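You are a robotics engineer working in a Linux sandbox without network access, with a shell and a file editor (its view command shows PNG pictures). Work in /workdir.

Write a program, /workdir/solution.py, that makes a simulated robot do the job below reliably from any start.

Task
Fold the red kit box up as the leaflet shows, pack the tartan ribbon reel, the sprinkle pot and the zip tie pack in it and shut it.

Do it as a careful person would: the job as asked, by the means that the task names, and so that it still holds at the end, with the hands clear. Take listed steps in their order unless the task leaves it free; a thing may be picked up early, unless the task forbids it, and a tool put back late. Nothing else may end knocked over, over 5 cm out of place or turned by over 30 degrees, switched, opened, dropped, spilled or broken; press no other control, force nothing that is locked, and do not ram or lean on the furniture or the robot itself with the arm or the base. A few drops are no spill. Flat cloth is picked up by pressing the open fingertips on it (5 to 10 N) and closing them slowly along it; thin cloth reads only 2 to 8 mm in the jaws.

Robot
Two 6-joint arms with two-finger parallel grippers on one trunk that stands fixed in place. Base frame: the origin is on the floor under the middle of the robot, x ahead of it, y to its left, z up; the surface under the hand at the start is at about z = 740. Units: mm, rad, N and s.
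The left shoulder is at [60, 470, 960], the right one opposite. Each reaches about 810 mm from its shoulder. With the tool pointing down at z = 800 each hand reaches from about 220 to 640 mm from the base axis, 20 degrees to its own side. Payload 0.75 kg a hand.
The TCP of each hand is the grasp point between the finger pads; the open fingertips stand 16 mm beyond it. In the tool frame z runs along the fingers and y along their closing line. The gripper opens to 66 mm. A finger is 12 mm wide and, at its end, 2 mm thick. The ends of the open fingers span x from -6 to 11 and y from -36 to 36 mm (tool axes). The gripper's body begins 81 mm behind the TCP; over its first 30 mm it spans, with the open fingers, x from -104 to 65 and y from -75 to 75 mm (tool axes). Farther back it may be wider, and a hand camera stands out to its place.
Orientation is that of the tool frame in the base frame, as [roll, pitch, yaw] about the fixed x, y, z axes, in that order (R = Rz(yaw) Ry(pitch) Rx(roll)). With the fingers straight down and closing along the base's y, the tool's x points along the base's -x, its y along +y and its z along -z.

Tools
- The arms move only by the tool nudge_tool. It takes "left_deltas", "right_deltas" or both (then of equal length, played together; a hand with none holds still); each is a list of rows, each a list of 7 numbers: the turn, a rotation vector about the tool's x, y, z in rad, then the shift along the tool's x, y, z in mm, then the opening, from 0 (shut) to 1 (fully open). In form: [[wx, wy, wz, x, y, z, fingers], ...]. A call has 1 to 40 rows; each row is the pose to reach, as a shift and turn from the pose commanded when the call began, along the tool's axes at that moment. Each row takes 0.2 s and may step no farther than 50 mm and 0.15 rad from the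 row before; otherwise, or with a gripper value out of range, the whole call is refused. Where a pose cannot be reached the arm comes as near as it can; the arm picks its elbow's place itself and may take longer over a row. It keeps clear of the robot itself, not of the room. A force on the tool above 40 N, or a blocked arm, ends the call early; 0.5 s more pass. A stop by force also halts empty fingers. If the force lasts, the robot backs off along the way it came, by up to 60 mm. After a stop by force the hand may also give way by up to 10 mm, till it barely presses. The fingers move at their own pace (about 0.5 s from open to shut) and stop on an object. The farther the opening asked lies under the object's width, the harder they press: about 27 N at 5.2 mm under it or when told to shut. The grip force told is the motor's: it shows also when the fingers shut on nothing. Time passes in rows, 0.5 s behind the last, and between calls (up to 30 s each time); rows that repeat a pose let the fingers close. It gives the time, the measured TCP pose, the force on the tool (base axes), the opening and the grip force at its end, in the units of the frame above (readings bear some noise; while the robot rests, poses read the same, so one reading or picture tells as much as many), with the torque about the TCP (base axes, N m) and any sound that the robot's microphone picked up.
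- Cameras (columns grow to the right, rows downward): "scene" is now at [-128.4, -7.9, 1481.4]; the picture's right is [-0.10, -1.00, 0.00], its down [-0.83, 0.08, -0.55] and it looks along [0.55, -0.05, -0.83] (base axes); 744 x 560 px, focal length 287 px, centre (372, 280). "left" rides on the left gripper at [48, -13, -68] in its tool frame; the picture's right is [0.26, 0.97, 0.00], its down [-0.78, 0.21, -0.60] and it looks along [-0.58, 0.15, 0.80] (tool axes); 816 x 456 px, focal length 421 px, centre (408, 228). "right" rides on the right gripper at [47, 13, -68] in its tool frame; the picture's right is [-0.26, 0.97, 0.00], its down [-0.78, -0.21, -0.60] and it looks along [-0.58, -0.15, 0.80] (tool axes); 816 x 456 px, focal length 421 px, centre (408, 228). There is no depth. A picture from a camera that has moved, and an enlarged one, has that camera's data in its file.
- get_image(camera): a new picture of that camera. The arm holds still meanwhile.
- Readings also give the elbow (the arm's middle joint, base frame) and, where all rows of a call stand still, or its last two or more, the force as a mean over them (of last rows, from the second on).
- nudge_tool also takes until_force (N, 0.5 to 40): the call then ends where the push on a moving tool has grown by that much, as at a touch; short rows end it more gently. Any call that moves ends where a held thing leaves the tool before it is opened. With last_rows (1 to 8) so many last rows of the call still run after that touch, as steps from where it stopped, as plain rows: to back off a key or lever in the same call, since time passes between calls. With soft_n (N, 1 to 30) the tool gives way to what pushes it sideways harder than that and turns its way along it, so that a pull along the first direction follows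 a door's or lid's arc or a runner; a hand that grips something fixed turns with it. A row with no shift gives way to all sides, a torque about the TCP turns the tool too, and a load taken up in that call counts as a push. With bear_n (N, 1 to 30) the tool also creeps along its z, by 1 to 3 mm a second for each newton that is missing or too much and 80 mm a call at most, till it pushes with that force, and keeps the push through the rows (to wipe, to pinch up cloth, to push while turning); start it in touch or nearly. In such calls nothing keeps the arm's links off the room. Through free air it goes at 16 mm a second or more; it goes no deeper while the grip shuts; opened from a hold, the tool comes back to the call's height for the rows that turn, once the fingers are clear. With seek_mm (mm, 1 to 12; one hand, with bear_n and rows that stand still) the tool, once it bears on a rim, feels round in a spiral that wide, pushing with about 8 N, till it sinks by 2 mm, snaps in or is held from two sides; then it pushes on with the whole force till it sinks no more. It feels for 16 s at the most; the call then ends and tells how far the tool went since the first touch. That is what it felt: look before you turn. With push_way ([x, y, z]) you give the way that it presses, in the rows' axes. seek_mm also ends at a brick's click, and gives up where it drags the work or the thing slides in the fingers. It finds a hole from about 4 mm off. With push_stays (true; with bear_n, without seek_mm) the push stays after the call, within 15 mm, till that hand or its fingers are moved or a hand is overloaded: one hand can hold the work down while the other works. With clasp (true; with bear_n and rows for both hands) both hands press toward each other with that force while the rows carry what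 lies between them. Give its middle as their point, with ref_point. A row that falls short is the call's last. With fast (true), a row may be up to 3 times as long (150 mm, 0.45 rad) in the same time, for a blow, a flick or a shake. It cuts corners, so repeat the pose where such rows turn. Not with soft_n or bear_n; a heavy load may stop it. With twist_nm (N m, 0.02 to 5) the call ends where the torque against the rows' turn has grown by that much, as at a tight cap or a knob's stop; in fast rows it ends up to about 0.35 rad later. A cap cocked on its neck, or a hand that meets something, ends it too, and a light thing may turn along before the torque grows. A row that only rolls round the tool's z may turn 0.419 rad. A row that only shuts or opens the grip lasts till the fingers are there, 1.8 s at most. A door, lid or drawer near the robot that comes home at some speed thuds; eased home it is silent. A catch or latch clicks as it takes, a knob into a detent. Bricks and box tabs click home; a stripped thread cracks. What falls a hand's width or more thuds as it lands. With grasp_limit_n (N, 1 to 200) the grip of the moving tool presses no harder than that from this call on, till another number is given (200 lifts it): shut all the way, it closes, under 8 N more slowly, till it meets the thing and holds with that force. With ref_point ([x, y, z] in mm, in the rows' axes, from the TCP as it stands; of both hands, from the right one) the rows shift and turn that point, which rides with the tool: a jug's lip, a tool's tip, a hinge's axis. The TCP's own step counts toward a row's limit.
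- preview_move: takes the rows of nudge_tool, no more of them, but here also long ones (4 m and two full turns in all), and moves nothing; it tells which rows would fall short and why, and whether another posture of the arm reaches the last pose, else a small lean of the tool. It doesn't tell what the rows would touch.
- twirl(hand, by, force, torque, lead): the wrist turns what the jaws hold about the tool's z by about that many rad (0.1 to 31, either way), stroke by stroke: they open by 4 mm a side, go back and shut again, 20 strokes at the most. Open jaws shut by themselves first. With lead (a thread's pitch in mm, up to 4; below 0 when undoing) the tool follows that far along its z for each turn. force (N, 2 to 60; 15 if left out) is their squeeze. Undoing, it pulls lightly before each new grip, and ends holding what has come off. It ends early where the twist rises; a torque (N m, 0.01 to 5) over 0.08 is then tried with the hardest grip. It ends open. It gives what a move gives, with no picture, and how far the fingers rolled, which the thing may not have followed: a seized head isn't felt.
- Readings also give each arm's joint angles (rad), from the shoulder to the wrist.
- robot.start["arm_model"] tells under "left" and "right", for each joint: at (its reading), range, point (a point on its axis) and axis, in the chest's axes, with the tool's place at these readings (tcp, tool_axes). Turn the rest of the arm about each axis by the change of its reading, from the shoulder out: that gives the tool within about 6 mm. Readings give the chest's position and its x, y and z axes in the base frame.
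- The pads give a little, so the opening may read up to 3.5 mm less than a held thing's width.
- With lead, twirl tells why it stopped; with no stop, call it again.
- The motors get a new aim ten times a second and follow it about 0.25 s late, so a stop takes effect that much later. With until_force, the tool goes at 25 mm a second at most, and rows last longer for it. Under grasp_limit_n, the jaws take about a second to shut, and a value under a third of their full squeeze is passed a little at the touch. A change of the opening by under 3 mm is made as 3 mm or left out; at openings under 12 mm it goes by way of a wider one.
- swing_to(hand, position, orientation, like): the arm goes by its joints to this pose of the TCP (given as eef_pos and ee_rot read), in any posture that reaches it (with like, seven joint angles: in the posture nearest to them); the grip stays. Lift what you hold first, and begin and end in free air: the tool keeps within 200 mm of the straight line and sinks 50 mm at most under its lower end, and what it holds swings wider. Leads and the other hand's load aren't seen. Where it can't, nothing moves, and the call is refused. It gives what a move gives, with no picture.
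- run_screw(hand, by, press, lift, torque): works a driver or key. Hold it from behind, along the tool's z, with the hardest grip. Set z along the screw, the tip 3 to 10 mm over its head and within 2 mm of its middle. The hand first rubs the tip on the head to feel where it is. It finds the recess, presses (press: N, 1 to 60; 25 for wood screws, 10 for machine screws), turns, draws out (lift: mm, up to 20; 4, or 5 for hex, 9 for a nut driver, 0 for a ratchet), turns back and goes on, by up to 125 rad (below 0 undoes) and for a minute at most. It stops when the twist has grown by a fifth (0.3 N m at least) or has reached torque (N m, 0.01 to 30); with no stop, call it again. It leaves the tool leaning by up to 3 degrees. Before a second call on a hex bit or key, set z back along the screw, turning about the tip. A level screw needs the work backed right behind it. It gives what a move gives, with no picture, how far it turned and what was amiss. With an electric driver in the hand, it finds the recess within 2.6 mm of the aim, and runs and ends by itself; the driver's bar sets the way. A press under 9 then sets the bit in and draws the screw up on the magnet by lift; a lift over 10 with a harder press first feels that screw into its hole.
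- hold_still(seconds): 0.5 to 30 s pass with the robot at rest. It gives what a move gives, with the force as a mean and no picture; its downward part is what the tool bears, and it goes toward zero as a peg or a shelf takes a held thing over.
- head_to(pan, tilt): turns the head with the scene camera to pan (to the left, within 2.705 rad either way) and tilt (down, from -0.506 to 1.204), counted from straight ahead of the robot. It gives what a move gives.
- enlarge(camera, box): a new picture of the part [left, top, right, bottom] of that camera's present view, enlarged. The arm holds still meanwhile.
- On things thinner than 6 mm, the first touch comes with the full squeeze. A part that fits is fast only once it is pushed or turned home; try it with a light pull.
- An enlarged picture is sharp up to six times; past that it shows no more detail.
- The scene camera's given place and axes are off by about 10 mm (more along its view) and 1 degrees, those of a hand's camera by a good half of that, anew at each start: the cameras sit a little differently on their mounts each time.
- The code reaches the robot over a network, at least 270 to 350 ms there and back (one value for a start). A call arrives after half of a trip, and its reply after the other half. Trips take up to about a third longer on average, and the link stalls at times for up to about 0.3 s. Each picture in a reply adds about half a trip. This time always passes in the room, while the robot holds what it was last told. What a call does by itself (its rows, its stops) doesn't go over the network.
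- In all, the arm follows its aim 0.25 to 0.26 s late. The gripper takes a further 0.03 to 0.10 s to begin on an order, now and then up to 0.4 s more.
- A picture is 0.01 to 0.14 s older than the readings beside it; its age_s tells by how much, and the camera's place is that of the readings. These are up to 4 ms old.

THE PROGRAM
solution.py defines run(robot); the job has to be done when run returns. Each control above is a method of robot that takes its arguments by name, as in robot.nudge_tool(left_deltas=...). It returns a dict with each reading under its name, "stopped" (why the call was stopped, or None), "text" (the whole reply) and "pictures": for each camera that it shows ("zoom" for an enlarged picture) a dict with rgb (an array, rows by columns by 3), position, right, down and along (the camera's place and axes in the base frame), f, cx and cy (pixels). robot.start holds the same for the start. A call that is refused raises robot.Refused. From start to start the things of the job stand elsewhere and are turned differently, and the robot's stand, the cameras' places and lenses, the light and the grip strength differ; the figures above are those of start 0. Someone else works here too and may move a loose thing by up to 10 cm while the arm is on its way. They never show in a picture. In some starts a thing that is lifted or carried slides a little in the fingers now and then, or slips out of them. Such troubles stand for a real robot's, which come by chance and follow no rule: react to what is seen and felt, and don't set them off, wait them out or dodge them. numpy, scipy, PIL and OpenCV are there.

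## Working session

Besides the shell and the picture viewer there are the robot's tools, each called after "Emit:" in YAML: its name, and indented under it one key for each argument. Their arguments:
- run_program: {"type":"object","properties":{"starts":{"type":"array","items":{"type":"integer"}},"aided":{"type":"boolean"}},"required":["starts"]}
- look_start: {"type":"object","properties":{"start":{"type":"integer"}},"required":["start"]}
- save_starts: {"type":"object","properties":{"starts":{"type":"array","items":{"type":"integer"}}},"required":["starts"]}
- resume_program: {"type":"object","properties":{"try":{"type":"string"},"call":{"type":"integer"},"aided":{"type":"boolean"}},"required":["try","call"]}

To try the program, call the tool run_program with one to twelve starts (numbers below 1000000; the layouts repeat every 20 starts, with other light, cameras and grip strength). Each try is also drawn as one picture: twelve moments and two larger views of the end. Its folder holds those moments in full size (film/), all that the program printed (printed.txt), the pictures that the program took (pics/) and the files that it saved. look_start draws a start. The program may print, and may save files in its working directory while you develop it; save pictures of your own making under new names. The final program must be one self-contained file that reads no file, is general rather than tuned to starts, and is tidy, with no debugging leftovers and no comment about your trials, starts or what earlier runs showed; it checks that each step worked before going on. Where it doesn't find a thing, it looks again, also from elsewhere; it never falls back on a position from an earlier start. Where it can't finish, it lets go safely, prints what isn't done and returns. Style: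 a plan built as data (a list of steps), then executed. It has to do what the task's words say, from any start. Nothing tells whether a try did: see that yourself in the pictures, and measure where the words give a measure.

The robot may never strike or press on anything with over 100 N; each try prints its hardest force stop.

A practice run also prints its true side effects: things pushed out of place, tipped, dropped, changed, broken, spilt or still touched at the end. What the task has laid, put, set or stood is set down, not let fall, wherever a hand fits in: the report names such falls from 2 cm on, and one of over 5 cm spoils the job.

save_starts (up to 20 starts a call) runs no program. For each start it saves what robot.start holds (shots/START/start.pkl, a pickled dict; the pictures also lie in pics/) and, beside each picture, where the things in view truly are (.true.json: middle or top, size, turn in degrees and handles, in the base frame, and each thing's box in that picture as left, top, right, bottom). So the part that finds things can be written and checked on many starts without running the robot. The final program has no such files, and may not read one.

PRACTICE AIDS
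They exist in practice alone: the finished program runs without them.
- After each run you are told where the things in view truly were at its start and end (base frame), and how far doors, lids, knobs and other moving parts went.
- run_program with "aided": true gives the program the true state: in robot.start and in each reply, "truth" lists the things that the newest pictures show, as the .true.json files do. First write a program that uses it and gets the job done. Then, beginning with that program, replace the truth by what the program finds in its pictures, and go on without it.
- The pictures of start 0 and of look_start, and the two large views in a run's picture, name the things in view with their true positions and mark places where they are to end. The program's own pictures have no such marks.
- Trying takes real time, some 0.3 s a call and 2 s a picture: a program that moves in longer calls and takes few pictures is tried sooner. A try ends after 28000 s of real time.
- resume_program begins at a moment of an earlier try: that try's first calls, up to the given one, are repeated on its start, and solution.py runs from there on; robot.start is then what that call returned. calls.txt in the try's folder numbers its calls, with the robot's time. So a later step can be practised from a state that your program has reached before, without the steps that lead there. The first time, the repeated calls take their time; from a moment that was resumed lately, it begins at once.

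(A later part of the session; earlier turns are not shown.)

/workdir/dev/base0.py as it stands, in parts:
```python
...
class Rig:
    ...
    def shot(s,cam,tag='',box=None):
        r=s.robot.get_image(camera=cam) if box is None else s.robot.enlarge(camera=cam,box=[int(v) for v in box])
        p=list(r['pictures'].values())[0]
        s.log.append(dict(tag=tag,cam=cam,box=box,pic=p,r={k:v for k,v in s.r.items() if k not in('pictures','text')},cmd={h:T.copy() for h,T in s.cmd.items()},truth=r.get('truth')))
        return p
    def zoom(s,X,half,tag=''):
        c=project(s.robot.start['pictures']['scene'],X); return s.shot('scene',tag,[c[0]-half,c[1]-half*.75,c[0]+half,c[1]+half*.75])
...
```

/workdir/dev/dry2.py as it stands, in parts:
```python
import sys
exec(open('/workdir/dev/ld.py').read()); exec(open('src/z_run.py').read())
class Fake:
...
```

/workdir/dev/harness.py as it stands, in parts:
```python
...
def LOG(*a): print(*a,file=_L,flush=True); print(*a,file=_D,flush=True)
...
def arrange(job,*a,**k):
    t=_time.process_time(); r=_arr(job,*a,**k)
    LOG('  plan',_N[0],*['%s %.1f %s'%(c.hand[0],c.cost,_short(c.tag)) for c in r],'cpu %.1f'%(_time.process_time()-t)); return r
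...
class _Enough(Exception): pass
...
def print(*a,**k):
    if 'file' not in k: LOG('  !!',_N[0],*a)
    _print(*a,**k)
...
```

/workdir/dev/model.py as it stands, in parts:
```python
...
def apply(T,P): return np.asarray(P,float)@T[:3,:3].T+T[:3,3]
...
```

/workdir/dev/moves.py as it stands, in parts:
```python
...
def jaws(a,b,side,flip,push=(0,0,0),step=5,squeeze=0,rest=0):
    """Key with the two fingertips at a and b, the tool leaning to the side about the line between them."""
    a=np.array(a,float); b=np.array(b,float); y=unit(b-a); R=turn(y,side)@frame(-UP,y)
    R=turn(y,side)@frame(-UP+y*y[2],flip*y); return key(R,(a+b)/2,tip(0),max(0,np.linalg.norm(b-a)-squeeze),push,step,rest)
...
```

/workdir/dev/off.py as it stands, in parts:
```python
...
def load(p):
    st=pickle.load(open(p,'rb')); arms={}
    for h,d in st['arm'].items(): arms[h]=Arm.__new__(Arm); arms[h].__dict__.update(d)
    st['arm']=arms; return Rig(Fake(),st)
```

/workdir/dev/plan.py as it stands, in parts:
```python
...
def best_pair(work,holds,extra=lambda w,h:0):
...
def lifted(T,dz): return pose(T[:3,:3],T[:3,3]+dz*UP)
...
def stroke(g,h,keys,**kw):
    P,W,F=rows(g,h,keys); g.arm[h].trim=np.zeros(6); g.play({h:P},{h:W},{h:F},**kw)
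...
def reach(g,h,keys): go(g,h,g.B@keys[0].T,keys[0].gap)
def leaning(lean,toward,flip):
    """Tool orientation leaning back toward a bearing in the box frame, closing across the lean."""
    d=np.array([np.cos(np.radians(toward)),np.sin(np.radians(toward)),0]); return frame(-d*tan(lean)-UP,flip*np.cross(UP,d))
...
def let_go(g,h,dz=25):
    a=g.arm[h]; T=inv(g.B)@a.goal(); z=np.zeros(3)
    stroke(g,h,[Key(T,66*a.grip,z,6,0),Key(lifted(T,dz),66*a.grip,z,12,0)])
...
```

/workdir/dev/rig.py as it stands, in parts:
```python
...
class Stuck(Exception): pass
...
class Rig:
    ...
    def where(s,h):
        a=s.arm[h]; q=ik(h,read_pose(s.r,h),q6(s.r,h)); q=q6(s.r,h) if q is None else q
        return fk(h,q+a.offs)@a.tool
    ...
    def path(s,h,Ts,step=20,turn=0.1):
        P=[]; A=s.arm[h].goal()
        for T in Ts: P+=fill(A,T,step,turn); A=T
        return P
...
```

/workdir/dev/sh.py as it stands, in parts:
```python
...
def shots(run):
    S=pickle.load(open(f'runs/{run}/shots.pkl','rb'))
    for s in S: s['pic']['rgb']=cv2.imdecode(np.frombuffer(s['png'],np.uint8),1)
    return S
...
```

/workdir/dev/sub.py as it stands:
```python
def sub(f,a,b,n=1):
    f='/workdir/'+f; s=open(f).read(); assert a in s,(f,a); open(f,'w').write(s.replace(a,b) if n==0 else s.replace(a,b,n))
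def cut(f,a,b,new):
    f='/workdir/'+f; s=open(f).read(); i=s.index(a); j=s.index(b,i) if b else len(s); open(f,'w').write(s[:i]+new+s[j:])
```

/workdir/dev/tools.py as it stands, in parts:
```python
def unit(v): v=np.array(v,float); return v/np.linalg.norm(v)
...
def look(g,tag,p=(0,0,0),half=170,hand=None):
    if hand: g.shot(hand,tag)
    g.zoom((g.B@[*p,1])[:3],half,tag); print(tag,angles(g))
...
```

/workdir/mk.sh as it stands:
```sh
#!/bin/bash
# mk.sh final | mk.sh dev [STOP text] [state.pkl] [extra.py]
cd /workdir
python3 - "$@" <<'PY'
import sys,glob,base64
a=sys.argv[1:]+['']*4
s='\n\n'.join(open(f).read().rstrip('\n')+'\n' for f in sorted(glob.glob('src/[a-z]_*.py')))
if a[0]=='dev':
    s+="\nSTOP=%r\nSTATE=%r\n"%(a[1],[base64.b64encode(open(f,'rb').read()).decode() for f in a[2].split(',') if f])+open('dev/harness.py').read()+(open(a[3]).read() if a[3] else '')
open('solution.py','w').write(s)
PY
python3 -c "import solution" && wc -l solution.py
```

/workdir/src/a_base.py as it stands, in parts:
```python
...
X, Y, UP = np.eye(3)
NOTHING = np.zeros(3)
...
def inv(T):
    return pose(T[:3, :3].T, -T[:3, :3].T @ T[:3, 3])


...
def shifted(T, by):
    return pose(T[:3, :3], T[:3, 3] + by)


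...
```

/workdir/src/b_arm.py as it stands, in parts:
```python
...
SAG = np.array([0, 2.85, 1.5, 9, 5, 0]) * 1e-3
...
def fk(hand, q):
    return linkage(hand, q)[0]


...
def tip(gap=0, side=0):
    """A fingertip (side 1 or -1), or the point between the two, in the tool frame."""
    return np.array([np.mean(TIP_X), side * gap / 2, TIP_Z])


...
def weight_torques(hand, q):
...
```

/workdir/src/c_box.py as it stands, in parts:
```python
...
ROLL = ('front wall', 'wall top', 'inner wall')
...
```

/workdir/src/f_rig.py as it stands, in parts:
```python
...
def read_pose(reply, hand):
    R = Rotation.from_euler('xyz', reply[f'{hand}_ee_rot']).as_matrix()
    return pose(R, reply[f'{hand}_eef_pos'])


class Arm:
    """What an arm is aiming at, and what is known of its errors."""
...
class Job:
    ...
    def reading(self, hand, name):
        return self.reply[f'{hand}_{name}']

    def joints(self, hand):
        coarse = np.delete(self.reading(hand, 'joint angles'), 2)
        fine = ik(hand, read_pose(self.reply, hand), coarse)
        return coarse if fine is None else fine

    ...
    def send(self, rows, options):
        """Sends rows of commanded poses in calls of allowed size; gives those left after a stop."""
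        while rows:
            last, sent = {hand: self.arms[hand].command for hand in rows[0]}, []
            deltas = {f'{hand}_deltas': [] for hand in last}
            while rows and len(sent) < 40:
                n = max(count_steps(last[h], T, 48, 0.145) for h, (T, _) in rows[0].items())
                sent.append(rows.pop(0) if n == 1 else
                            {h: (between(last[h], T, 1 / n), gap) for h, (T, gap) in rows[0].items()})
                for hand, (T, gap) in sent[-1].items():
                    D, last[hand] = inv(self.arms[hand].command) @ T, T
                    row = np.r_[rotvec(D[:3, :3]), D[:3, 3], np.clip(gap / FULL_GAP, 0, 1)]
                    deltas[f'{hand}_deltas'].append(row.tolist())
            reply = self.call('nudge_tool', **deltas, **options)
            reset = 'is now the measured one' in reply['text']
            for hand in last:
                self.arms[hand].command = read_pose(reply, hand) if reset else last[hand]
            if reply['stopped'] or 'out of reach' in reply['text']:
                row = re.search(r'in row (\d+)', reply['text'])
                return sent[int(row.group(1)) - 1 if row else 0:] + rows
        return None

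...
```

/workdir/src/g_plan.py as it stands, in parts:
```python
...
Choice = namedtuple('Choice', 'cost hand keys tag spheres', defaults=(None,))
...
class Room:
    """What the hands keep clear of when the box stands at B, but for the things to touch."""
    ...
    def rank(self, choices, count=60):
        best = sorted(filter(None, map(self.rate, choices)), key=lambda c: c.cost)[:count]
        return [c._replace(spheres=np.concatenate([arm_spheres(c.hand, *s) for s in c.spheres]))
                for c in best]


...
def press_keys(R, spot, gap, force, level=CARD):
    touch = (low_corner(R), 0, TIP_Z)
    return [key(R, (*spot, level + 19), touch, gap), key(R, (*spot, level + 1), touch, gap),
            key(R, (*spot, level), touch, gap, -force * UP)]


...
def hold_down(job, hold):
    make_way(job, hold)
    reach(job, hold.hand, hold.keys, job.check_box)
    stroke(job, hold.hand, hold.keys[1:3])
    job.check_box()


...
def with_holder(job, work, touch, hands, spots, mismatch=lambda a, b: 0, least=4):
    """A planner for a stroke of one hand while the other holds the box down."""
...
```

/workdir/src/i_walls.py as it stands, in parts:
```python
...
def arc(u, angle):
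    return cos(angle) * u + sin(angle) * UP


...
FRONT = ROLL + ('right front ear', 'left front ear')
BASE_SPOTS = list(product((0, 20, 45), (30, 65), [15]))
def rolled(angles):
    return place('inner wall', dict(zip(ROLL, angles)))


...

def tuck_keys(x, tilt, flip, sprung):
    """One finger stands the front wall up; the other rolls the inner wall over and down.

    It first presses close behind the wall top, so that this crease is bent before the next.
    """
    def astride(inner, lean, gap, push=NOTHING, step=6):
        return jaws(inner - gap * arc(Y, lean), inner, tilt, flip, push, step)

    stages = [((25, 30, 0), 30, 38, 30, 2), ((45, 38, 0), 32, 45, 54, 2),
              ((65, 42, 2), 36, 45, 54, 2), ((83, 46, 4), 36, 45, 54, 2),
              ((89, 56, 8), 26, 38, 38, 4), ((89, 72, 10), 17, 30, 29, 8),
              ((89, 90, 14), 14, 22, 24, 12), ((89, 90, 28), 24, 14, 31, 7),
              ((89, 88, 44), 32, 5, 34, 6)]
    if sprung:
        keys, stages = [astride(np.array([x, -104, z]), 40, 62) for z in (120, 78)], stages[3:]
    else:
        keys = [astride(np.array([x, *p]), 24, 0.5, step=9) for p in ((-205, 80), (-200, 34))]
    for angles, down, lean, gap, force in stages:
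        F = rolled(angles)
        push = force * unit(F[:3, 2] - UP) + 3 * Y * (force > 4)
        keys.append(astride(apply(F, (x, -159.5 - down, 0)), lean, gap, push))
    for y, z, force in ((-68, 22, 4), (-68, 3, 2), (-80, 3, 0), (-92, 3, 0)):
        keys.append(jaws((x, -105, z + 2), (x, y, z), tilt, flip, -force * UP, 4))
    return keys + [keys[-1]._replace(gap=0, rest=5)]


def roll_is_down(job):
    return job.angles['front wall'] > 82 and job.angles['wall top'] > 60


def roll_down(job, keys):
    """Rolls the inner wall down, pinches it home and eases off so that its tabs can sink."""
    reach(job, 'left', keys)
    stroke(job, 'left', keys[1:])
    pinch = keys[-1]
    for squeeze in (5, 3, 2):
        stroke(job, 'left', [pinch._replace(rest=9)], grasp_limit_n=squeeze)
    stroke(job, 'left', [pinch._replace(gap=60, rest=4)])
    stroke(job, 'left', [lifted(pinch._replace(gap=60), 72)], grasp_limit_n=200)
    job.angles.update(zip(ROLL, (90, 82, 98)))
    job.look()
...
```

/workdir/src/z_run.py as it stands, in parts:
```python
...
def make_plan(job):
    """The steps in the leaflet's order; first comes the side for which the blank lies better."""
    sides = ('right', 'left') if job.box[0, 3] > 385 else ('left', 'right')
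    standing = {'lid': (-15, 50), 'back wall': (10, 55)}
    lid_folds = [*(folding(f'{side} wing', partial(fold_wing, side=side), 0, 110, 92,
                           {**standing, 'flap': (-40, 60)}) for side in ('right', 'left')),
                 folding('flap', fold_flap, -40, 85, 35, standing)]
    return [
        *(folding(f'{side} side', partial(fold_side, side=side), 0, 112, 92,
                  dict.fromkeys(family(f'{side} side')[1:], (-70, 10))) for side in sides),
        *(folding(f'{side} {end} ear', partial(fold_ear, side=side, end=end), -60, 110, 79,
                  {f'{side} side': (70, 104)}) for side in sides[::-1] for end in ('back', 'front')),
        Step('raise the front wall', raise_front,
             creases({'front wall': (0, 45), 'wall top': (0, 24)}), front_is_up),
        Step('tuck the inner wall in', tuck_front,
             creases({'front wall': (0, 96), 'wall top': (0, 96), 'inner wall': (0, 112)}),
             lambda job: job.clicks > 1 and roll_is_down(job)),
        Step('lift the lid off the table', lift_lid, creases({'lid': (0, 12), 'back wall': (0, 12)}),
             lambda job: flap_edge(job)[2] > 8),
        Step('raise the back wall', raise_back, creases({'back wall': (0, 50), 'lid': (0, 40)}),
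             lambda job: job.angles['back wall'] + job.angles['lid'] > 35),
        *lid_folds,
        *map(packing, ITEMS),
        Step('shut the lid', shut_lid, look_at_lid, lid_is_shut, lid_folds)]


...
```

```bash
cd /workdir; ls runs | tail -3; grep -E '^  T|#|!!' runs/090_start105/log.txt runs/091_start117/log.txt -h | cut -c1-170
```

```text
089_start119
090_start105
091_start117
  T 269 rolled 88.0 97.6 27.9 ears 90 90 tab -54.1 23.5 tip [-86.  33.] F [-12.   8.] gap 34.8 grip 0.2
  T 271 0 88.3 97.4 38.5 ears 90 90 tab -59.8 16.1 tip [-86.  26.] F [-14.   6.] gap 37.8 grip 0.1
  T 273 1 88.6 97.3 50.0 ears 90 90 tab -67.5 9.4 tip [-86.  13.] F [-18.   7.] gap 37.0 grip 2.1
   # 274 ['stopped in row 3 (left hand): the held thing left the tool; the commanded pose is now the measured one']
  T 276 2 88.8 96.8 62.1 ears 90 90 tab -76.5 4.5 tip [-90.  14.] F [ 1. -9.] gap 24.4 grip 3.6
  T 278 3 88.8 81.0 85.8 ears 90 90 tab -83.3 4.2 tip [-92.  20.] F [17. -7.] gap 18.0 grip 29.3
  T 280 4 89.2 72.9 99.4 ears 90 90 tab -88.3 4.1 tip [-94.  22.] F [10. -6.] gap 13.6 grip 28.7
  T 282 8N 89.3 71.6 101.6 ears 90 90 tab -89.1 4.1 tip [-94.  22.] F [ 4. -8.] gap 13.2 grip 9.3
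  T 284 drag 6 89.3 71.6 101.8 ears 90 90 tab -89.3 4.1 tip [-96.  16.] F [-1.  3.] gap 13.2 grip 9.8
  T 286 drag 12 89.4 71.5 102.1 ears 90 90 tab -89.5 4.0 tip [-97.  13.] F [ 8. 15.] gap 13.2 grip 9.6
  T 288 drag 16 89.4 71.3 102.4 ears 90 90 tab -89.6 4.0 tip [-97.  12.] F [-0. 16.] gap 13.2 grip 9.5
  T 290 drag 22 89.4 71.2 102.8 ears 90 90 tab -89.9 4.0 tip [-98.   8.] F [-1. 17.] gap 13.9 grip 9.3
  T 292 5N 89.4 70.9 103.2 ears 90 90 tab -90.0 4.1 tip [-101.    2.] F [0. 8.] gap 14.1 grip 4.7
  T 294 3N 89.4 70.9 103.2 ears 90 90 tab -90.0 4.1 tip [-101.    2.] F [0. 8.] gap 14.1 grip 5.0
  T 296 open 56.2 56.4 61.1 ears 89 88 tab -76.7 55.8 tip [-100.    3.] F [-9. -1.] gap 59.8 grip 0.5
  T 281 rolled 89.4 97.8 28.9 ears 90 90 tab -54.2 21.5 tip [-85.  33.] F [-7.  7.] gap 34.2 grip 0.6
  T 283 0 89.6 97.8 42.1 ears 90 90 tab -62.1 12.7 tip [-85.  23.] F [-11.   5.] gap 37.5 grip 0.8
  T 285 1 89.4 96.6 48.3 ears 90 90 tab -65.6 10.3 tip [-85.   7.] F [-16.   4.] gap 35.1 grip 3.6
  T 287 2 88.8 95.2 64.8 ears 90 90 tab -77.4 4.4 tip [-90.   6.] F [ 21. -10.] gap 25.8 grip 5.9
  T 289 3 89.3 72.0 100.9 ears 90 90 tab -88.9 4.1 tip [-95.   7.] F [ 20. -10.] gap 15.0 grip 9.5
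  T 291 4 89.9 70.9 109.2 ears 90 90 tab -95.3 3.7 tip [-98.   8.] F [10. -9.] gap 8.4 grip 25.0
  T 293 8N 89.9 70.9 109.3 ears 90 90 tab -95.4 3.7 tip [-98.   8.] F [  9. -10.] gap 8.4 grip 24.7
  T 295 drag 6 89.9 71.5 108.7 ears 90 90 tab -95.3 3.6 tip [-98.   6.] F [0. 8.] gap 8.4 grip 24.5
  T 297 drag 12 89.9 73.3 107.0 ears 90 90 tab -95.4 3.4 tip [-98.   6.] F [ 6. 19.] gap 8.4 grip 25.4
  T 299 drag 16 89.7 76.8 103.5 ears 90 90 tab -95.3 3.0 tip [-98.   6.] F [-1. 22.] gap 8.4 grip 24.8
  T 301 drag 22 89.8 80.3 100.2 ears 90 90 tab -95.3 2.6 tip [-98.   5.] F [ 4. 27.] gap 8.4 grip 25.2
  T 303 5N 89.8 80.8 99.6 ears 90 90 tab -95.2 2.5 tip [-98.   5.] F [-7. 17.] gap 8.4 grip 25.0
  T 305 3N 89.8 80.8 99.6 ears 90 90 tab -95.2 2.5 tip [-98.   5.] F [-5. 17.] gap 8.4 grip 25.5
  T 307 open 89.5 80.6 98.5 ears 90 90 tab -94.1 2.6 tip [-103.    3.] F [-13.   6.] gap 59.4 grip 0.1
```

```bash
cd /workdir && for s in 105 112 101 106 111 103 104 119; do echo == $s; awk '/^TUCK/{on=1} /^LIFT THE LID|^TUCK.*try 2/{on=0} on' runs/089_start$s/detail.txt | sed -E 's/\| r[0-9]+ at.*//' | awk '/wt.82/{k++} k==1' | grep -v 'nudg t[0-9]* $' | cut -c1-120 | head -8; done
```

```text
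== 105
  look 274 362 -93 181.0 err 3.3 -3.7 -0.6 wt?82/70 iw?98/109
275 nudg t750 | l16 at 0 -97 73 short -0 0 0 push 0 0 0 F -9 15 -3 gap 31 grip 0.0 
276 nudg t751 | l3 at -0 -97 56 short 0 0 -1 push 0 0 0 F -3 2 5 gap 31 grip 0.0 
277 nudg t754 | l6 at -0 -97 55 short 0 0 -1 push 0 0 -14 F -5 7 22 gap 31 grip 0.4 
278 nudg t755 | l4 at -0 -97 55 short 0 0 -1 push 0 0 -20 F -2 3 25 gap 31 grip 0.2 
279 nudg t757 | l4 at -1 -97 55 short 1 1 -1 push 0 0 -26 F -10 16 34 gap 31 grip 0.1 
280 nudg t759 | l8 at -1 -97 79 short 1 1 0 push 0 0 0 F 1 -1 -5 gap 31 grip 0.1 
== 112
  look 319 331 -116 178.3 err -4.9 -0.9 0.1 fw?90/89 wt?82/89 iw?98/90
320 nudg t820 | l27 at 21 -597 245 short -0 1 -1 push 0 0 0 F -9 1 2 gap 30 grip 0.0 
== 101
  look 271 363 -92 181.7 err 2.7 0.3 -0.7 wt=82/76 iw?98/103
272 nudg t713 | l16 at -0 -96 73 short 0 -0 -0 push 0 0 0 F -10 16 -1 gap 30 grip 0.2 
273 nudg t715 | l3 at 0 -98 56 short -0 1 -1 push 0 0 0 F -3 4 5 gap 30 grip 0.5 
   # 274 ['heard: click, click']
274 nudg t717 | l6 at 0 -97 55 short -0 1 -1 push 0 0 -14 F -4 6 19 gap 30 grip 0.0 
275 nudg t719 | l6 at -1 -96 80 short 1 -0 -1 push 0 0 0 F 1 -2 -6 gap 30 grip 0.1 
== 106
  look 249 362 -92 179.5 err 7.8 1.9 0.6 fw=88/90 wt?82/86 iw?98/93 lfe?104/90
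== 111
  look 298 364 -90 179.0 err 0.2 2.5 0.7 fw=87/90 wt?82/86 iw?98/93 lfe?104/90
== 103
  look 268 362 -93 180.6 err 1.1 1.6 0.4 fw?90/89 wt?82/90 iw?98/89 lbe?96/86
269 nudg t715 | l26 at 29 -573 245 short -0 -0 -1 push 0 0 0 F -10 1 3 gap 30 grip 0.1 
== 104
  look 268 360 -90 180.5 err 5.7 -1.6 -0.5 fw=89/89 wt?82/89 iw?98/90
== 119
  look 296 319 -128 182.8 err -1.3 -1.3 0.3 fw?90/90 wt?82/85 iw?98/94
297 nudg t773 | l28 at -39 -607 245 short 0 -0 -1 push 0 0 0 F -8 0 1 gap 31 grip 0.0 
```

```bash
cd /workdir && ls -la runs/089_start{105,108,117,119}/shots.pkl; cat > dev/mkstate.py <<'E'
# mkstate.py RUN N : state at picture call N, from the last state before it
import sys,pickle,glob,re
run,n=sys.argv[1],int(sys.argv[2]); d='/workdir/runs/'+run
m=max(k for k in (int(re.findall(r'_(\d+)\.pkl',f)[-1]) for f in glob.glob(d+'/state_*.pkl')) if k<n)
st=pickle.load(open(d+'/state_%d.pkl'%m,'rb')); sh=[s for s in pickle.load(open(d+'/shots.pkl','rb')) if s['n']==n][0]
st.update(N=n,arms=sh['arms'],box=sh['box'],angles=sh['angles'],reply={**sh['reply'],'text':''})
pickle.dump(st,open('/workdir/dev/state_%s_%d.pkl'%(run,n),'wb')); print('dev/state_%s_%d.pkl'%(run,n))
E
python3 dev/mkstate.py 089_start105 274
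cat > dev/x_press.py <<'E'

def _show(job,tag):
    job.zoom(apply(job.box,[(-110,-160,0),(110,-160,60),(-110,-40,60),(110,-40,0)]),4); A=_TR['A']
    tab=apply(rolled([A[n] for n in ROLL]),(50,-210.5,1.5))
    LOG('  T',_N[0],tag,' '.join('%.1f'%A[n] for n in ROLL),'ears %.0f %.0f'%(A['left front ear'],A['right front ear']),'tab %.1f %.1f'%tuple(tab[1:]),'tip',apply(inv(job.box)@job.where('left'),tip()).round(1)[1:],'F',(job.box[:3,:3].T@job.reading('left','wrist_force')).round(0)[1:],'gap',job.reading('left','opening'),'grip',job.reading('left','grasp_force'))
def EXTRA(job):
    work=[Choice((lean/10)**2,'left',press_keys(leaning(lean,-90,flip),(0,-96.5),30,14,54),(lean,flip)) for lean,flip in product((0,12,24),(1,-1))]
    w=Room(job,job.box,FRONT).rank(work)[0]; LOG(w.tag); keys=w.keys
    reach(job,'left',keys); stroke(job,'left',keys[1:2]); _show(job,'on')
    for f in (14,20,26):
        stroke(job,'left',[keys[2]._replace(push=-f*UP,rest=3)]); _show(job,f)
    for py in (-8,8,-8,0):
        stroke(job,'left',[keys[2]._replace(push=-26*UP+py*Y,rest=3)]); _show(job,'y%d'%py)
    for px in (-8,8,0):
        stroke(job,'left',[keys[2]._replace(push=-26*UP+px*X,rest=3)]); _show(job,'x%d'%px)
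    stroke(job,'left',[keys[0]]); _show(job,'off')
    for dy in (3,6):
        ks=[k._replace(T=shifted(k.T,dy*Y)) for k in keys]
        stroke(job,'left',ks[:2]+[ks[2]._replace(push=-24*UP,rest=3)]); _show(job,'dy%d'%dy); stroke(job,'left',[ks[0]])
    raise _Enough()
E
./mk.sh dev "" dev/state_089_start105_274.pkl dev/x_press.py
```

```text
-rw-r--r-- 1 agent agent  40583134 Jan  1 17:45 runs/089_start105/shots.pkl
-rw-r--r-- 1 agent agent  34191341 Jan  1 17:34 runs/089_start108/shots.pkl
-rw-r--r-- 1 agent agent  48313907 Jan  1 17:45 runs/089_start117/shots.pkl
-rw-r--r-- 1 agent agent 112499960 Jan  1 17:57 runs/089_start119/shots.pkl
dev/state_089_start105_274.pkl
2384 solution.py
```

Emit:
resume_program:
  try: "089_start105"
  call: 274
  aided: true

```text
start 105: the program ran to its end; ended at 761 s after 10 calls; force stops 1, the hardest at 40 N; side effects: kit box is still touched; kit box roll is still touched; picture: runs/092_start105/film.png
truly, at the start (base frame, mm): red kit box middle [428.0, -118.0, 741.0], turned -174.0 degrees; tartan ribbon reel middle [328.0, 184.0, 756.0], turned -83.0 degrees; red kit box inside top [429.0, -120.0, 743.0], turned -174.0 degrees; sprinkle pot middle [412.0, 195.0, 757.0], turned -83.0 degrees; zip tie pack middle [497.0, 206.0, 754.0], turned -83.0 degrees; red kit box right front ear middle [294.0, -4.0, 741.0], turned to -0.0 degrees (shut 90.0, open 0.0); red kit box right side middle [307.0, -131.0, 741.0], turned to 0.0 degrees (shut 90.0, open 0.0); trims tray middle [417.0, 195.0, 746.0], turned -83.0 degrees; red kit box inner wall middle [409.0, 66.0, 741.0], turned to 0.0 degrees (shut 90.0, open 0.0); red kit box wall top middle [412.0, 37.0, 741.0], turned to -0.0 degrees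 (shut 90.0, open 0.0); red kit box front wall middle [415.0, 9.0, 741.0], turned to -0.0 degrees (shut 90.0, open 0.0); red kit box right back ear middle [320.0, -257.0, 741.0], turned to 0.0 degrees (shut 90.0, open 0.0); red kit box left front ear middle [536.0, 22.0, 741.0], turned to -0.0 degrees (shut 90.0, open 0.0); red kit box back wall middle [442.0, -245.0, 741.0], turned to -0.0 degrees (shut 90.0, open 0.0); red kit box left side middle [550.0, -105.0, 741.0], turned to 0.0 degrees (shut 90.0, open 0.0); towel middle [530.0, 383.0, 761.0], its own corners [[664.0, 397.0, 742.0], [591.0, 445.0, 741.0], [395.0, 319.0, 763.0], [521.0, 398.0, 783.0]], 21% lying open
truly, at the end (base frame, mm): red kit box middle [359.0, -90.0, 741.0], turned -179.0 degrees; tartan ribbon reel middle [328.0, 184.0, 756.0], turned -83.0 degrees; red kit box inside top [359.0, -92.0, 743.0], turned -179.0 degrees; sprinkle pot middle [412.0, 195.0, 757.0], turned -83.0 degrees; zip tie pack middle [497.0, 206.0, 754.0], turned -83.0 degrees; red kit box wall top middle [356.0, 9.0, 794.0], turned to 69.8 degrees (shut 90.0, open 0.0); red kit box inner wall middle [356.0, 5.0, 770.0], turned to 108.1 degrees (shut 90.0, open 0.0); red kit box front wall middle [356.0, 12.0, 767.0], turned to 89.8 degrees (shut 90.0, open 0.0); red kit box right back ear middle [294.0, -191.0, 767.0], turned to 87.0 degrees (shut 90.0, open 0.0); red kit box back wall middle [362.0, -217.0, 742.0], turned to 0.0 degrees (shut 90.0, open 0.0); red kit box right front ear middle [289.0, 7.0, 767.0], turned to 89.6 degrees (shut 90.0, open 0.0); red kit box left front ear middle [423.0, 10.0, 767.0], turned to 89.6 degrees (shut 90.0, open 0.0); red kit box right side middle [262.0, -92.0, 767.0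], turned to 90.2 degrees (shut 90.0, open 0.0); red kit box left side middle [455.0, -87.0, 767.0], turned to 90.2 degrees (shut 90.0, open 0.0); red kit box lid middle [365.0, -339.0, 742.0], turned to -0.1 degrees (shut 90.0, open 0.0); trims tray middle [417.0, 195.0, 746.0], turned -83.0 degrees
truly, parts that move: red kit box right front ear turns from 90 (shut) to 0 (open) degrees: -0 at the start, -0 to 90 on the way, 89.6 at the end; red kit box right side turns from 90 (shut) to 0 (open) degrees: 0 at the start, 0 to 90.2 on the way, 90.2 at the end; red kit box inner wall turns from 90 (shut) to 0 (open) degrees: 0 at the start, 0 to 110.8 on the way, 108.1 at the end; red kit box wall top turns from 90 (shut) to 0 (open) degrees: -0 at the start, -0 to 71.3 on the way, 69.8 at the end; red kit box front wall turns from 90 (shut) to 0 (open) degrees: -0 at the start, -0 to 90.5 on the way, 89.8 at the end; red kit box right back ear turns from 90 (shut) to 0 (open) degrees: 0 at the start, 0 to 87.1 on the way, 87 at the end; red kit box left front ear turns from 90 (shut) to 0 (open) degrees: -0 at the start, -0 to 92.3 on the way, 89.6 at the end; red kit box back wall turns from 90 (shut) to 0 (open) degrees: -0 at the start, -0 to 0.4 on the way, 0 at the end
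sh=-26*UP+py*Y,rest=3)]); _show(job,'y%d'%py)
    ~~~~~~^^^^^^^^^^^^^^^^^^^^^^^^^^^^^^^^^^^^^^^^^^^^^^^^^^^^^^^^
  File "solution.py", line 1051, in stroke
    strokes(job, {hand: keys}, **options)
    ~~~~~~~^^^^^^^^^^^^^^^^^^^^^^^^^^^^^^
  File "solution.py", line 1046, in strokes
    job.play({hand: [path[int(np.ceil((k + 1) * len(path) / n)) - 1] for k in range(n)]
    ~~~~~~~~^^^^^^^^^^^^^^^^^^^^^^^^^^^^^^^^^^^^^^^^^^^^^^^^^^^^^^^^^^^^^^^^^^^^^^^^^^^
              for hand, path in paths.items()}, **options)
              ^^^^^^^^^^^^^^^^^^^^^^^^^^^^^^^^^^^^^^^^^^^^
  File "solution.py", line 794, in play
    raise Stuck(f'a move ended early ({self.reply["stopped"] or "out of reach"})')
<run_path>.Stuck: a move ended early (stopped in row 3 (left hand): the force on the tool passed its limit at 40 N (the readings are from after the stop); the commanded pose is now the measured one)
```

```bash
cd /workdir && grep -E '^  T|^\(' runs/092_start105/log.txt | cut -c1-170; python3 - <<'E'
import sys; sys.path.insert(0,'dev')
import pickle,cv2,numpy as np
S=pickle.load(open('runs/092_start105/shots.pkl','rb'))
im=cv2.imdecode(np.frombuffer(S[-1]['png'],np.uint8),1)[:,:,::-1]; cv2.imwrite('/tmp/shot.png',im); print(im.shape)
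E
```

```text
(0, 1)
  T 277 on 89.8 69.6 108.5 ears 90 90 tab -93.6 3.9 tip [-96.3  56.9] F [4. 4.] gap 30.6 grip 0.1
  T 279 14 89.7 69.9 108.2 ears 90 90 tab -93.5 3.8 tip [-96.7  55. ] F [ 5. 21.] gap 30.6 grip 0.1
  T 281 20 89.7 70.0 108.0 ears 90 90 tab -93.4 3.8 tip [-96.8  54.9] F [12. 26.] gap 30.6 grip 0.0
  T 283 26 89.7 70.0 107.9 ears 90 90 tab -93.4 3.8 tip [-96.9  54.9] F [14. 32.] gap 30.6 grip 0.1
(560, 744, 3)
```

View /tmp/shot.png

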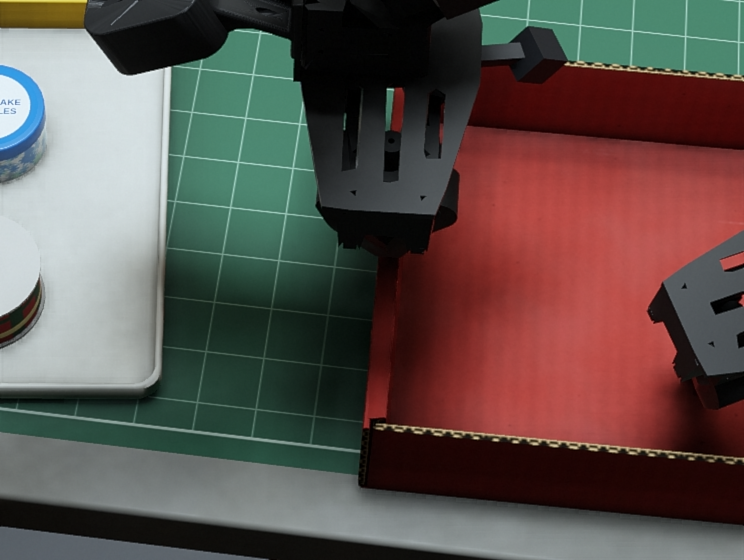

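```bash
cd /workdir && for r in runs/083_* runs/089_* runs/090_*; do awk -v r=$r '/^[A-Z]{3,}/{s=$0} /left the tool/{print r, s; getline; print "     " $0; getline; print "     " $0}' $r/detail.txt; done | sed -E 's/call [0-9]+ t [0-9]+//; s/ push [-0-9 ]+F/ F/g' | cut -c1-165 | head -60
```

```text
runs/090_start105 TUCK THE INNER WALL IN try 0 
     274 nudg t735 | l3 at 0 -90 12 short -0 -2 -2 F -1 2 2 gap 24 grip 2.4 | r0 at 17 65 3 short -1 -2 1 F -0 -3 5 gap 60 grip 0.1
     275 nudg t736 | l1 at 0 -90 14 short -0 -2 -4 F -0 1 -9 gap 24 grip 3.6 | r0 at 16 65 3 short -1 -2 1 F -1 -1 6 gap 60 grip 0.0
```

```bash
cd /workdir
python3 - <<'E'
import sys; sys.path.insert(0,'dev')
from sub import sub
sub('src/f_rig.py',"""                self.arms[hand].command = read_pose(reply, hand) if reset else last[hand]
""","""                q = self.joints(hand)
                unsagged = fk(hand, q - SAG * weight_torques(hand, q))
                self.arms[hand].command = unsagged if reset else last[hand]
""")
E
cat > dev/x_tuck2.py <<'E'

def _show(job,tag):
    job.zoom(apply(job.box,[(-110,-160,0),(110,-160,60),(-110,-40,60),(110,-40,0)]),4); A=_TR['A']
    tab=apply(rolled([A[n] for n in ROLL]),(50,-210.5,1.5))
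    LOG('  T',_N[0],tag,' '.join('%.1f'%A[n] for n in ROLL),'ears %.0f %.0f'%(A['left front ear'],A['right front ear']),'tab %.1f %.1f'%tuple(tab[1:]),'tip',apply(inv(job.box)@job.where('left'),tip()).round(0)[1:],'F',(job.box[:3,:3].T@job.reading('left','wrist_force')).round(0)[1:],'gap',job.reading('left','opening'),'grip',job.reading('left','grasp_force'))
_tk=tuck_keys
def tuck_keys(x,tilt,flip,sprung):
    keys=_tk(x,tilt,flip,SPRUNG)[:-5]
    for y,z,zo,force in ((-68,22,24,4),(-68,5,9,1),(-80,8,8,0),(-92,9.6,8.4,0)):
        keys.append(jaws((x,-105,zo),(x,y,z),tilt,flip,-force*UP,4))
    return keys+[keys[-1]._replace(gap=0,rest=5),jaws((x,-103,2.1),(x,-93,1.9),tilt,flip,-22*UP,2)._replace(gap=0,rest=2)]
def roll_down(job, keys):
    reach(job,'left',keys)
    try:
        if SPRUNG:
            for i,k in enumerate(keys[1:-6]):
                stroke(job,'left',[k]); _show(job,'s%d'%i)
        else: stroke(job,'left',keys[1:-6])
        for i,k in enumerate(keys[-6:]):
            stroke(job,'left',[k]); _show(job,i)
    except Stuck: _show(job,'stop'); raise _Enough()
    low=keys[-1]._replace(push=-12*UP)
    for sq in (6,3):
        stroke(job,'left',[low._replace(rest=8)],grasp_limit_n=sq); _show(job,'%dN'%sq)
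    stroke(job,'left',[low._replace(gap=60,rest=4,push=NOTHING)]); _show(job,'open')
    raise _Enough()
roll_is_down=lambda job:False
def EXTRA(job):
    global SPRUNG
    SPRUNG=job.attempt>0
E
./mk.sh dev "" runs/089_start105/state_249.pkl,runs/089_start105/state_292.pkl,runs/089_start117/state_288.pkl dev/x_tuck2.py
```

```text
2396 solution.py
```

Emit:
resume_program:
  try: "089_start105"
  call: 249
  aided: true

```text
start 105: the program ran to its end; ended at 753 s after 37 calls; force stops 0; side effects: kit box is still touched; picture: runs/093_start105/film.png
truly, at the start (base frame, mm): red kit box middle [428.0, -118.0, 741.0], turned -174.0 degrees; tartan ribbon reel middle [328.0, 184.0, 756.0], turned -83.0 degrees; red kit box inside top [429.0, -120.0, 743.0], turned -174.0 degrees; sprinkle pot middle [412.0, 195.0, 757.0], turned -83.0 degrees; zip tie pack middle [497.0, 206.0, 754.0], turned -83.0 degrees; red kit box right front ear middle [294.0, -4.0, 741.0], turned to -0.0 degrees (shut 90.0, open 0.0); red kit box right side middle [307.0, -131.0, 741.0], turned to 0.0 degrees (shut 90.0, open 0.0); trims tray middle [417.0, 195.0, 746.0], turned -83.0 degrees; red kit box inner wall middle [409.0, 66.0, 741.0], turned to 0.0 degrees (shut 90.0, open 0.0); red kit box wall top middle [412.0, 37.0, 741.0], turned to -0.0 degrees (shut 90.0, open 0.0); red kit box front wall middle [415.0, 9.0, 741.0], turned to -0.0 degrees (shut 90.0, open 0.0); red kit box right back ear middle [320.0, -257.0, 741.0], turned to 0.0 degrees (shut 90.0, open 0.0); red kit box left front ear middle [536.0, 22.0, 741.0], turned to -0.0 degrees (shut 90.0, open 0.0); red kit box back wall middle [442.0, -245.0, 741.0], turned to -0.0 degrees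 (shut 90.0, open 0.0); red kit box left side middle [550.0, -105.0, 741.0], turned to 0.0 degrees (shut 90.0, open 0.0); towel middle [530.0, 383.0, 761.0], its own corners [[664.0, 397.0, 742.0], [591.0, 445.0, 741.0], [395.0, 319.0, 763.0], [521.0, 398.0, 783.0]], 21% lying open
truly, at the end (base frame, mm): red kit box middle [358.0, -90.0, 741.0], turned -178.0 degrees; tartan ribbon reel middle [328.0, 184.0, 756.0], turned -83.0 degrees; red kit box inside top [358.0, -91.0, 743.0], turned -178.0 degrees; sprinkle pot middle [412.0, 195.0, 757.0], turned -83.0 degrees; zip tie pack middle [497.0, 206.0, 754.0], turned -83.0 degrees; red kit box front wall middle [355.0, 12.0, 767.0], turned to 89.5 degrees (shut 90.0, open 0.0); red kit box inner wall middle [355.0, 5.0, 769.0], turned to 98.5 degrees (shut 90.0, open 0.0); red kit box wall top middle [355.0, 9.0, 793.0], turned to 80.6 degrees (shut 90.0, open 0.0); red kit box right back ear middle [294.0, -191.0, 767.0], turned to 87.0 degrees (shut 90.0, open 0.0); red kit box left front ear middle [422.0, 11.0, 767.0], turned to 89.6 degrees (shut 90.0, open 0.0); red kit box back wall middle [362.0, -217.0, 742.0], turned to 0.1 degrees (shut 90.0, open 0.0); red kit box right front ear middle [288.0, 7.0, 767.0], turned to 89.6 degrees (shut 90.0, open 0.0); red kit box right side middle [262.0, -93.0, 767.0], turned to 90.4 degrees (shut 90.0, open 0.0); red kit box left side middle [454.0, -86.0, 767.0], turned to 90.5 degrees (shut 90.0, open 0.0); red kit box lid middle [366.0, -339.0, 742.0], turned to -0.1 degrees (shut 90.0, open 0.0); trims tray middle [417.0, 195.0, 746.0], turned -83.0 degrees
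truly, parts that move: red kit box right front ear turns from 90 (shut) to 0 (open) degrees: -0 at the start, -0 to 89.8 on the way, 89.6 at the end; red kit box right side turns from 90 (shut) to 0 (open) degrees: 0 at the start, 0 to 90.4 on the way, 90.4 at the end; red kit box inner wall turns from 90 (shut) to 0 (open) degrees: 0 at the start, 0 to 107.3 on the way, 98.5 at the end; red kit box wall top turns from 90 (shut) to 0 (open) degrees: -0 at the start, -0 to 97.7 on the way, 80.6 at the end; red kit box front wall turns from 90 (shut) to 0 (open) degrees: -0 at the start, -0 to 89.9 on the way, 89.5 at the end; red kit box right back ear turns from 90 (shut) to 0 (open) degrees: 0 at the start, 0 to 87.1 on the way, 87 at the end; red kit box left front ear turns from 90 (shut) to 0 (open) degrees: -0 at the start, -0 to 91.9 on the way, 89.6 at the end; red kit box back wall turns from 90 (shut) to 0 (open) degrees: -0 at the start, -0 to 0.1 on the way, 0.1 at the end
```

Emit:
resume_program:
  try: "089_start105"
  call: 292
  aided: true

```text
start 105: the program ran to its end; ended at 804 s after 9 calls; force stops 1, the hardest at 40 N; side effects: kit box is still touched; kit box front is still touched; kit box roll is still touched; picture: runs/094_start105/film.png
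truly, at the start (base frame, mm): red kit box middle [428.0, -118.0, 741.0], turned -174.0 degrees; tartan ribbon reel middle [328.0, 184.0, 756.0], turned -83.0 degrees; red kit box inside top [429.0, -120.0, 743.0], turned -174.0 degrees; sprinkle pot middle [412.0, 195.0, 757.0], turned -83.0 degrees; zip tie pack middle [497.0, 206.0, 754.0], turned -83.0 degrees; red kit box right front ear middle [294.0, -4.0, 741.0], turned to -0.0 degrees (shut 90.0, open 0.0); red kit box right side middle [307.0, -131.0, 741.0], turned to 0.0 degrees (shut 90.0, open 0.0); trims tray middle [417.0, 195.0, 746.0], turned -83.0 degrees; red kit box inner wall middle [409.0, 66.0, 741.0], turned to 0.0 degrees (shut 90.0, open 0.0); red kit box wall top middle [412.0, 37.0, 741.0], turned to -0.0 degrees (shut 90.0, open 0.0); red kit box front wall middle [415.0, 9.0, 741.0], turned to -0.0 degrees (shut 90.0, open 0.0); red kit box right back ear middle [320.0, -257.0, 741.0], turned to 0.0 degrees (shut 90.0, open 0.0); red kit box left front ear middle [536.0, 22.0, 741.0], turned to -0.0 degrees (shut 90.0, open 0.0); red kit box back wall middle [442.0, -245.0, 741.0], turned to -0.0 degrees (shut 90.0, open 0.0); red kit box left side middle [550.0, -105.0, 741.0], turned to 0.0 degrees (shut 90.0, open 0.0); towel middle [530.0, 383.0, 761.0], its own corners [[664.0, 397.0, 742.0], [591.0, 445.0, 741.0], [395.0, 319.0, 763.0], [521.0, 398.0, 783.0]], 21% lying open
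truly, at the end (base frame, mm): red kit box middle [359.0, -90.0, 741.0], turned -179.0 degrees; tartan ribbon reel middle [328.0, 184.0, 756.0], turned -83.0 degrees; red kit box inside top [359.0, -92.0, 743.0], turned -179.0 degrees; sprinkle pot middle [412.0, 195.0, 757.0], turned -83.0 degrees; zip tie pack middle [497.0, 206.0, 754.0], turned -83.0 degrees; red kit box wall top middle [356.0, 8.0, 795.0], turned to 53.2 degrees (shut 90.0, open 0.0); red kit box inner wall middle [357.0, -17.0, 785.0], turned to 63.6 degrees (shut 90.0, open 0.0); red kit box front wall middle [356.0, 11.0, 767.0], turned to 90.6 degrees (shut 90.0, open 0.0); red kit box right back ear middle [293.0, -192.0, 767.0], turned to 87.0 degrees (shut 90.0, open 0.0); red kit box back wall middle [362.0, -218.0, 741.0], turned to 0.0 degrees (shut 90.0, open 0.0); red kit box right front ear middle [289.0, 4.0, 767.0], turned to 94.7 degrees (shut 90.0, open 0.0); red kit box right side middle [262.0, -93.0, 767.0], turned to 90.4 degrees (shut 90.0, open 0.0); red kit box left side middle [455.0, -88.0, 767.0], turned to 90.3 degrees (shut 90.0, open 0.0); red kit box lid middle [365.0, -340.0, 741.0], turned to -0.0 degrees (shut 90.0, open 0.0); red kit box right lid wing middle [253.0, -346.0, 742.0], turned to 0.0 degrees (shut 90.0, open 0.0); trims tray middle [417.0, 195.0, 746.0], turned -83.0 degrees
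truly, parts that move: red kit box right front ear turns from 90 (shut) to 0 (open) degrees: -0 at the start, -0 to 97 on the way, 94.7 at the end; red kit box right side turns from 90 (shut) to 0 (open) degrees: 0 at the start, 0 to 90.6 on the way, 90.4 at the end; red kit box inner wall turns from 90 (shut) to 0 (open) degrees: 0 at the start, 0 to 108.7 on the way, 63.6 at the end; red kit box wall top turns from 90 (shut) to 0 (open) degrees: -0 at the start, -0 to 70 on the way, 53.2 at the end; red kit box front wall turns from 90 (shut) to 0 (open) degrees: -0 at the start, -0 to 90.7 on the way, 90.6 at the end; red kit box right back ear turns from 90 (shut) to 0 (open) degrees: 0 at the start, 0 to 87 on the way, 87 at the end; red kit box left front ear turns from 90 (shut) to 0 (open) degrees: -0 at the start, -0 to -0 on the way, -0 at the end; red kit box back wall turns from 90 (shut) to 0 (open) degrees: -0 at the start, -0 to 0.1 on the way, 0 at the end
```

```bash
cd /workdir; grep -E '^  T|#|!!' runs/093_start105/log.txt runs/094_start105/log.txt -h | cut -c1-150; tail -8 runs/094_start105/detail.txt | cut -c1-170
```

```text
  T 270 0 88.3 97.5 39.3 ears 90 90 tab -60.3 15.6 tip [-86.  25.] F [-14.   7.] gap 38.1 grip 0.2
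  T 272 1 88.6 97.5 51.3 ears 90 90 tab -68.6 8.7 tip [-86.  12.] F [-19.   8.] gap 36.3 grip 2.5
  T 274 2 88.8 96.9 62.5 ears 90 90 tab -77.0 4.4 tip [-90.  10.] F [21. -6.] gap 25.1 grip 3.6
  T 276 3 88.9 76.9 92.4 ears 90 90 tab -85.6 4.2 tip [-94.  11.] F [14.  0.] gap 16.5 grip 16.9
  T 278 4 89.3 71.7 101.7 ears 90 90 tab -89.3 4.1 tip [-95.  12.] F [12. -1.] gap 13.2 grip 27.7
  T 280 5 89.9 69.7 107.3 ears 90 90 tab -92.6 3.9 tip [-97.  11.] F [-19.  30.] gap 10.6 grip 20.4
   # 281 ['heard: click, click']
  T 282 6N 89.6 80.6 99.7 ears 90 90 tab -95.2 2.6 tip [-98.   2.] F [-12.  14.] gap 9.2 grip 5.5
  T 284 3N 89.6 80.6 99.7 ears 90 90 tab -95.2 2.6 tip [-98.   2.] F [-4. 14.] gap 9.2 grip 3.3
  T 286 open 89.5 80.6 98.5 ears 90 90 tab -94.1 2.6 tip [-100.    3.] F [-14.   2.] gap 60.3 grip 0.1
   # 300 ['stopped in row 4 (left hand): the force on the tool passed its limit at 40 N (the readings are from after the stop); the commanded pose is 
  T 301 stop 90.6 53.2 63.6 ears 89 95 tab -50.3 33.0 tip [-83.  51.] F [14.  6.] gap 35.2 grip 1.4
  look 296 361 -93 180.9 err 2.9 -2.6 -0.5 wt=82/53 iw?98/64
297 nudg t791 | l23 at -0 -205 80 short 0 -0 -0 push 0 0 0 F -9 8 -4 gap 0 grip 22.0 | r0 at 15 64 3 short 1 -2 1 push 0 0 -15 F -1 -1 22 gap 60 grip 0.1
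298 nudg t800 | l40 at 1 -89 57 short -1 2 -26 push 0 1 -6 F 9 -14 20 gap 25 grip 0.0 | r0 at 15 65 3 short 1 -3 1 push 0 0 -15 F -2 0 18 gap 60 grip 0.0
299 nudg t802 | l7 at 1 -83 53 short -1 -5 -22 push 0 1 -6 F 16 -22 25 gap 36 grip 3.8 | r0 at 15 65 2 short 1 -3 2 push 0 0 -15 F -2 -0 18 gap 60 grip 0.0
   # 300 ['stopped in row 4 (left hand): the force on the tool passed its limit at 40 N (the readings are from after the stop); the commanded pose is now the measured one
300 nudg t804 | l4 at 2 -83 51 short -2 -3 -28 push 0 0 -4 F -9 14 6 gap 35 grip 1.4 | r0 at 15 65 3 short 1 -3 1 push 0 0 -15 F 0 -2 7 gap 60 grip 0.2
  T 301 stop 90.6 53.2 63.6 ears 89 95 tab -50.3 33.0 tip [-83.  51.] F [14.  6.] gap 35.2 grip 1.4
END 301 t 804 cpu 1
```

```bash
cd /workdir && python3 - <<'E'
s=open('src/i_walls.py').read()
a=s.index("def tuck_keys(")
s=s[:a]+'''def tuck_keys(x, tilt, flip, sprung):
    """One finger stands the front wall up; the other rolls the inner wall over and down.

    It first presses close behind the wall top, so that this crease is bent before the next,
    and at last it rises a little, so that the tabs don't jam on the base. The final two keys
    pinch the walls together and drag the tabs down into their slots.
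    """
    def astride(inner, lean, gap, push=NOTHING, step=6):
        return jaws(inner - gap * arc(Y, lean), inner, tilt, flip, push, step)

    stages = [((25, 30, 0), 30, 38, 30, 2), ((45, 38, 0), 32, 45, 54, 2),
              ((65, 42, 2), 36, 45, 54, 2), ((83, 46, 4), 36, 45, 54, 2),
              ((89, 56, 8), 26, 38, 38, 4), ((89, 72, 10), 17, 30, 29, 8),
              ((89, 90, 14), 14, 22, 24, 12), ((89, 90, 28), 24, 14, 31, 7),
              ((89, 88, 44), 32, 5, 34, 6)]
    if sprung:
        keys = [astride(np.array([x, *inner]), lean, gap) for inner, lean, gap in (
            ((-100, 125), 40, 62), ((-100, 64), 40, 62), ((-58, 70), 40, 62), ((-70, 52), 28, 40))]
        stages = stages[-2:]
    else:
        keys = [astride(np.array([x, *p]), 24, 0.5, step=9) for p in ((-205, 80), (-200, 34))]
    for angles, down, lean, gap, force in stages:
        F = rolled(angles)
        push = force * unit(F[:3, 2] - UP) + 3 * Y * (force > 4)
        keys.append(astride(apply(F, (x, -159.5 - down, 0)), lean, gap, push))
    for outer, inner, force in (((-105, 24), (-68, 22), 4), ((-105, 8), (-68, 4), 1),
                                ((-105, 6), (-80, 6), 0), ((-106, 6), (-91, 7), 0),
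                                ((-103, 1), (-93, 1), 17)):
        keys.append(jaws((x, *outer), (x, *inner), tilt, flip, -force * UP, 4))
    return keys[:-1] + [keys[-2]._replace(gap=0, rest=5), keys[-1]._replace(gap=0, step=2, rest=2)]


def roll_is_down(job):
    return job.clicks > 1 and job.angles['front wall'] > 82 and job.angles['wall top'] > 60


def roll_down(job, keys):
    """Rolls the inner wall down and works its tabs into their slots, pinching hard and lightly."""
    reach(job, 'left', keys)
    stroke(job, 'left', keys[1:-3])
    low = keys[-1]._replace(push=-10 * UP, rest=8)
    for squeeze, part in ((200, keys[-3:]), (6, [low]), (200, [low]), (5, [low]), (2, [low])) * 3:
        stroke(job, 'left', part, grasp_limit_n=squeeze)
        if job.clicks > 1:
            break
    wide = low._replace(gap=60, push=NOTHING, rest=4)
    stroke(job, 'left', [wide])
    stroke(job, 'left', [lifted(wide, 75)], grasp_limit_n=200)
    job.angles.update(zip(ROLL, (90, 82, 98)))
    job.look()


def press_home(job, hold):
    """Presses the wall top level, and harder if the tabs have not yet clicked."""
    work = [Choice((lean / 10) ** 2 + (x / 40) ** 2, 'left',
                   press_keys(leaning(lean, -90, flip), (x, -96.5), 30, 14, 54), None)
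            for x, lean, flip in product((0, 30), (0, 12, 24), (1, -1))]
    work = best_pair(Room(job, job.box, FRONT).rank(work), [hold])[1]
    if work is None:
        raise Stuck('the hand finds no posture for pressing the tabs')
    reach(job, 'left', work.keys)
    stroke(job, 'left', work.keys[1:2])
    for force in (15, 20, 25):
        stroke(job, 'left', [work.keys[2]._replace(push=-force * UP, rest=3)])
        if job.clicks > 1:
            break
    let_go(job, 'left')


def tuck_front(job):
    sprung, job.clicks = job.angles['front wall'] > 44, 0
    work = [Choice((x / 20) ** 2 + (tilt / 12) ** 2, 'left', tuck_keys(x, tilt, flip, sprung), x)
            for x, tilt, flip in product((0, 20), (0, 12, -12, 22, -22), (1, -1))]
    work, hold = arrange(job, (360, -90), with_holder(job, work, FRONT, ['right'], BASE_SPOTS))
    hold_down(job, hold)
    roll_down(job, work.keys)
    press_home(job, hold)
'''
open('src/i_walls.py','w').write(s)
import sys; sys.path.insert(0,'dev')
from sub import sub
sub('src/z_run.py',"""             lambda job: job.clicks > 1 and roll_is_down(job)),""","""             roll_is_down),""")
E
grep -n "job.clicks\|roll_is_down" src/*.py
```

```text
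src/i_walls.py:278:def roll_is_down(job):
src/i_walls.py:279:    return job.clicks > 1 and job.angles['front wall'] > 82 and job.angles['wall top'] > 60
src/i_walls.py:289:        if job.clicks > 1:
src/i_walls.py:310:        if job.clicks > 1:
src/i_walls.py:316:    sprung, job.clicks = job.angles['front wall'] > 44, 0
src/k_items.py:27:    if roll_is_down(job) and overhang(name, within.pose) < 2:
src/z_run.py:40:             roll_is_down),
```

```bash
cd /workdir && sed -i "s/    sprung, job.clicks = job.angles\['front wall'\] > 44, 0/    sprung = job.angles['front wall'] > 44/" src/i_walls.py && ./mk.sh dev "lift the lid" runs/089_start105/state_249.pkl,runs/089_start105/state_292.pkl,runs/089_start117/state_288.pkl,runs/089_start117/state_261.pkl
```

```text
2374 solution.py
```

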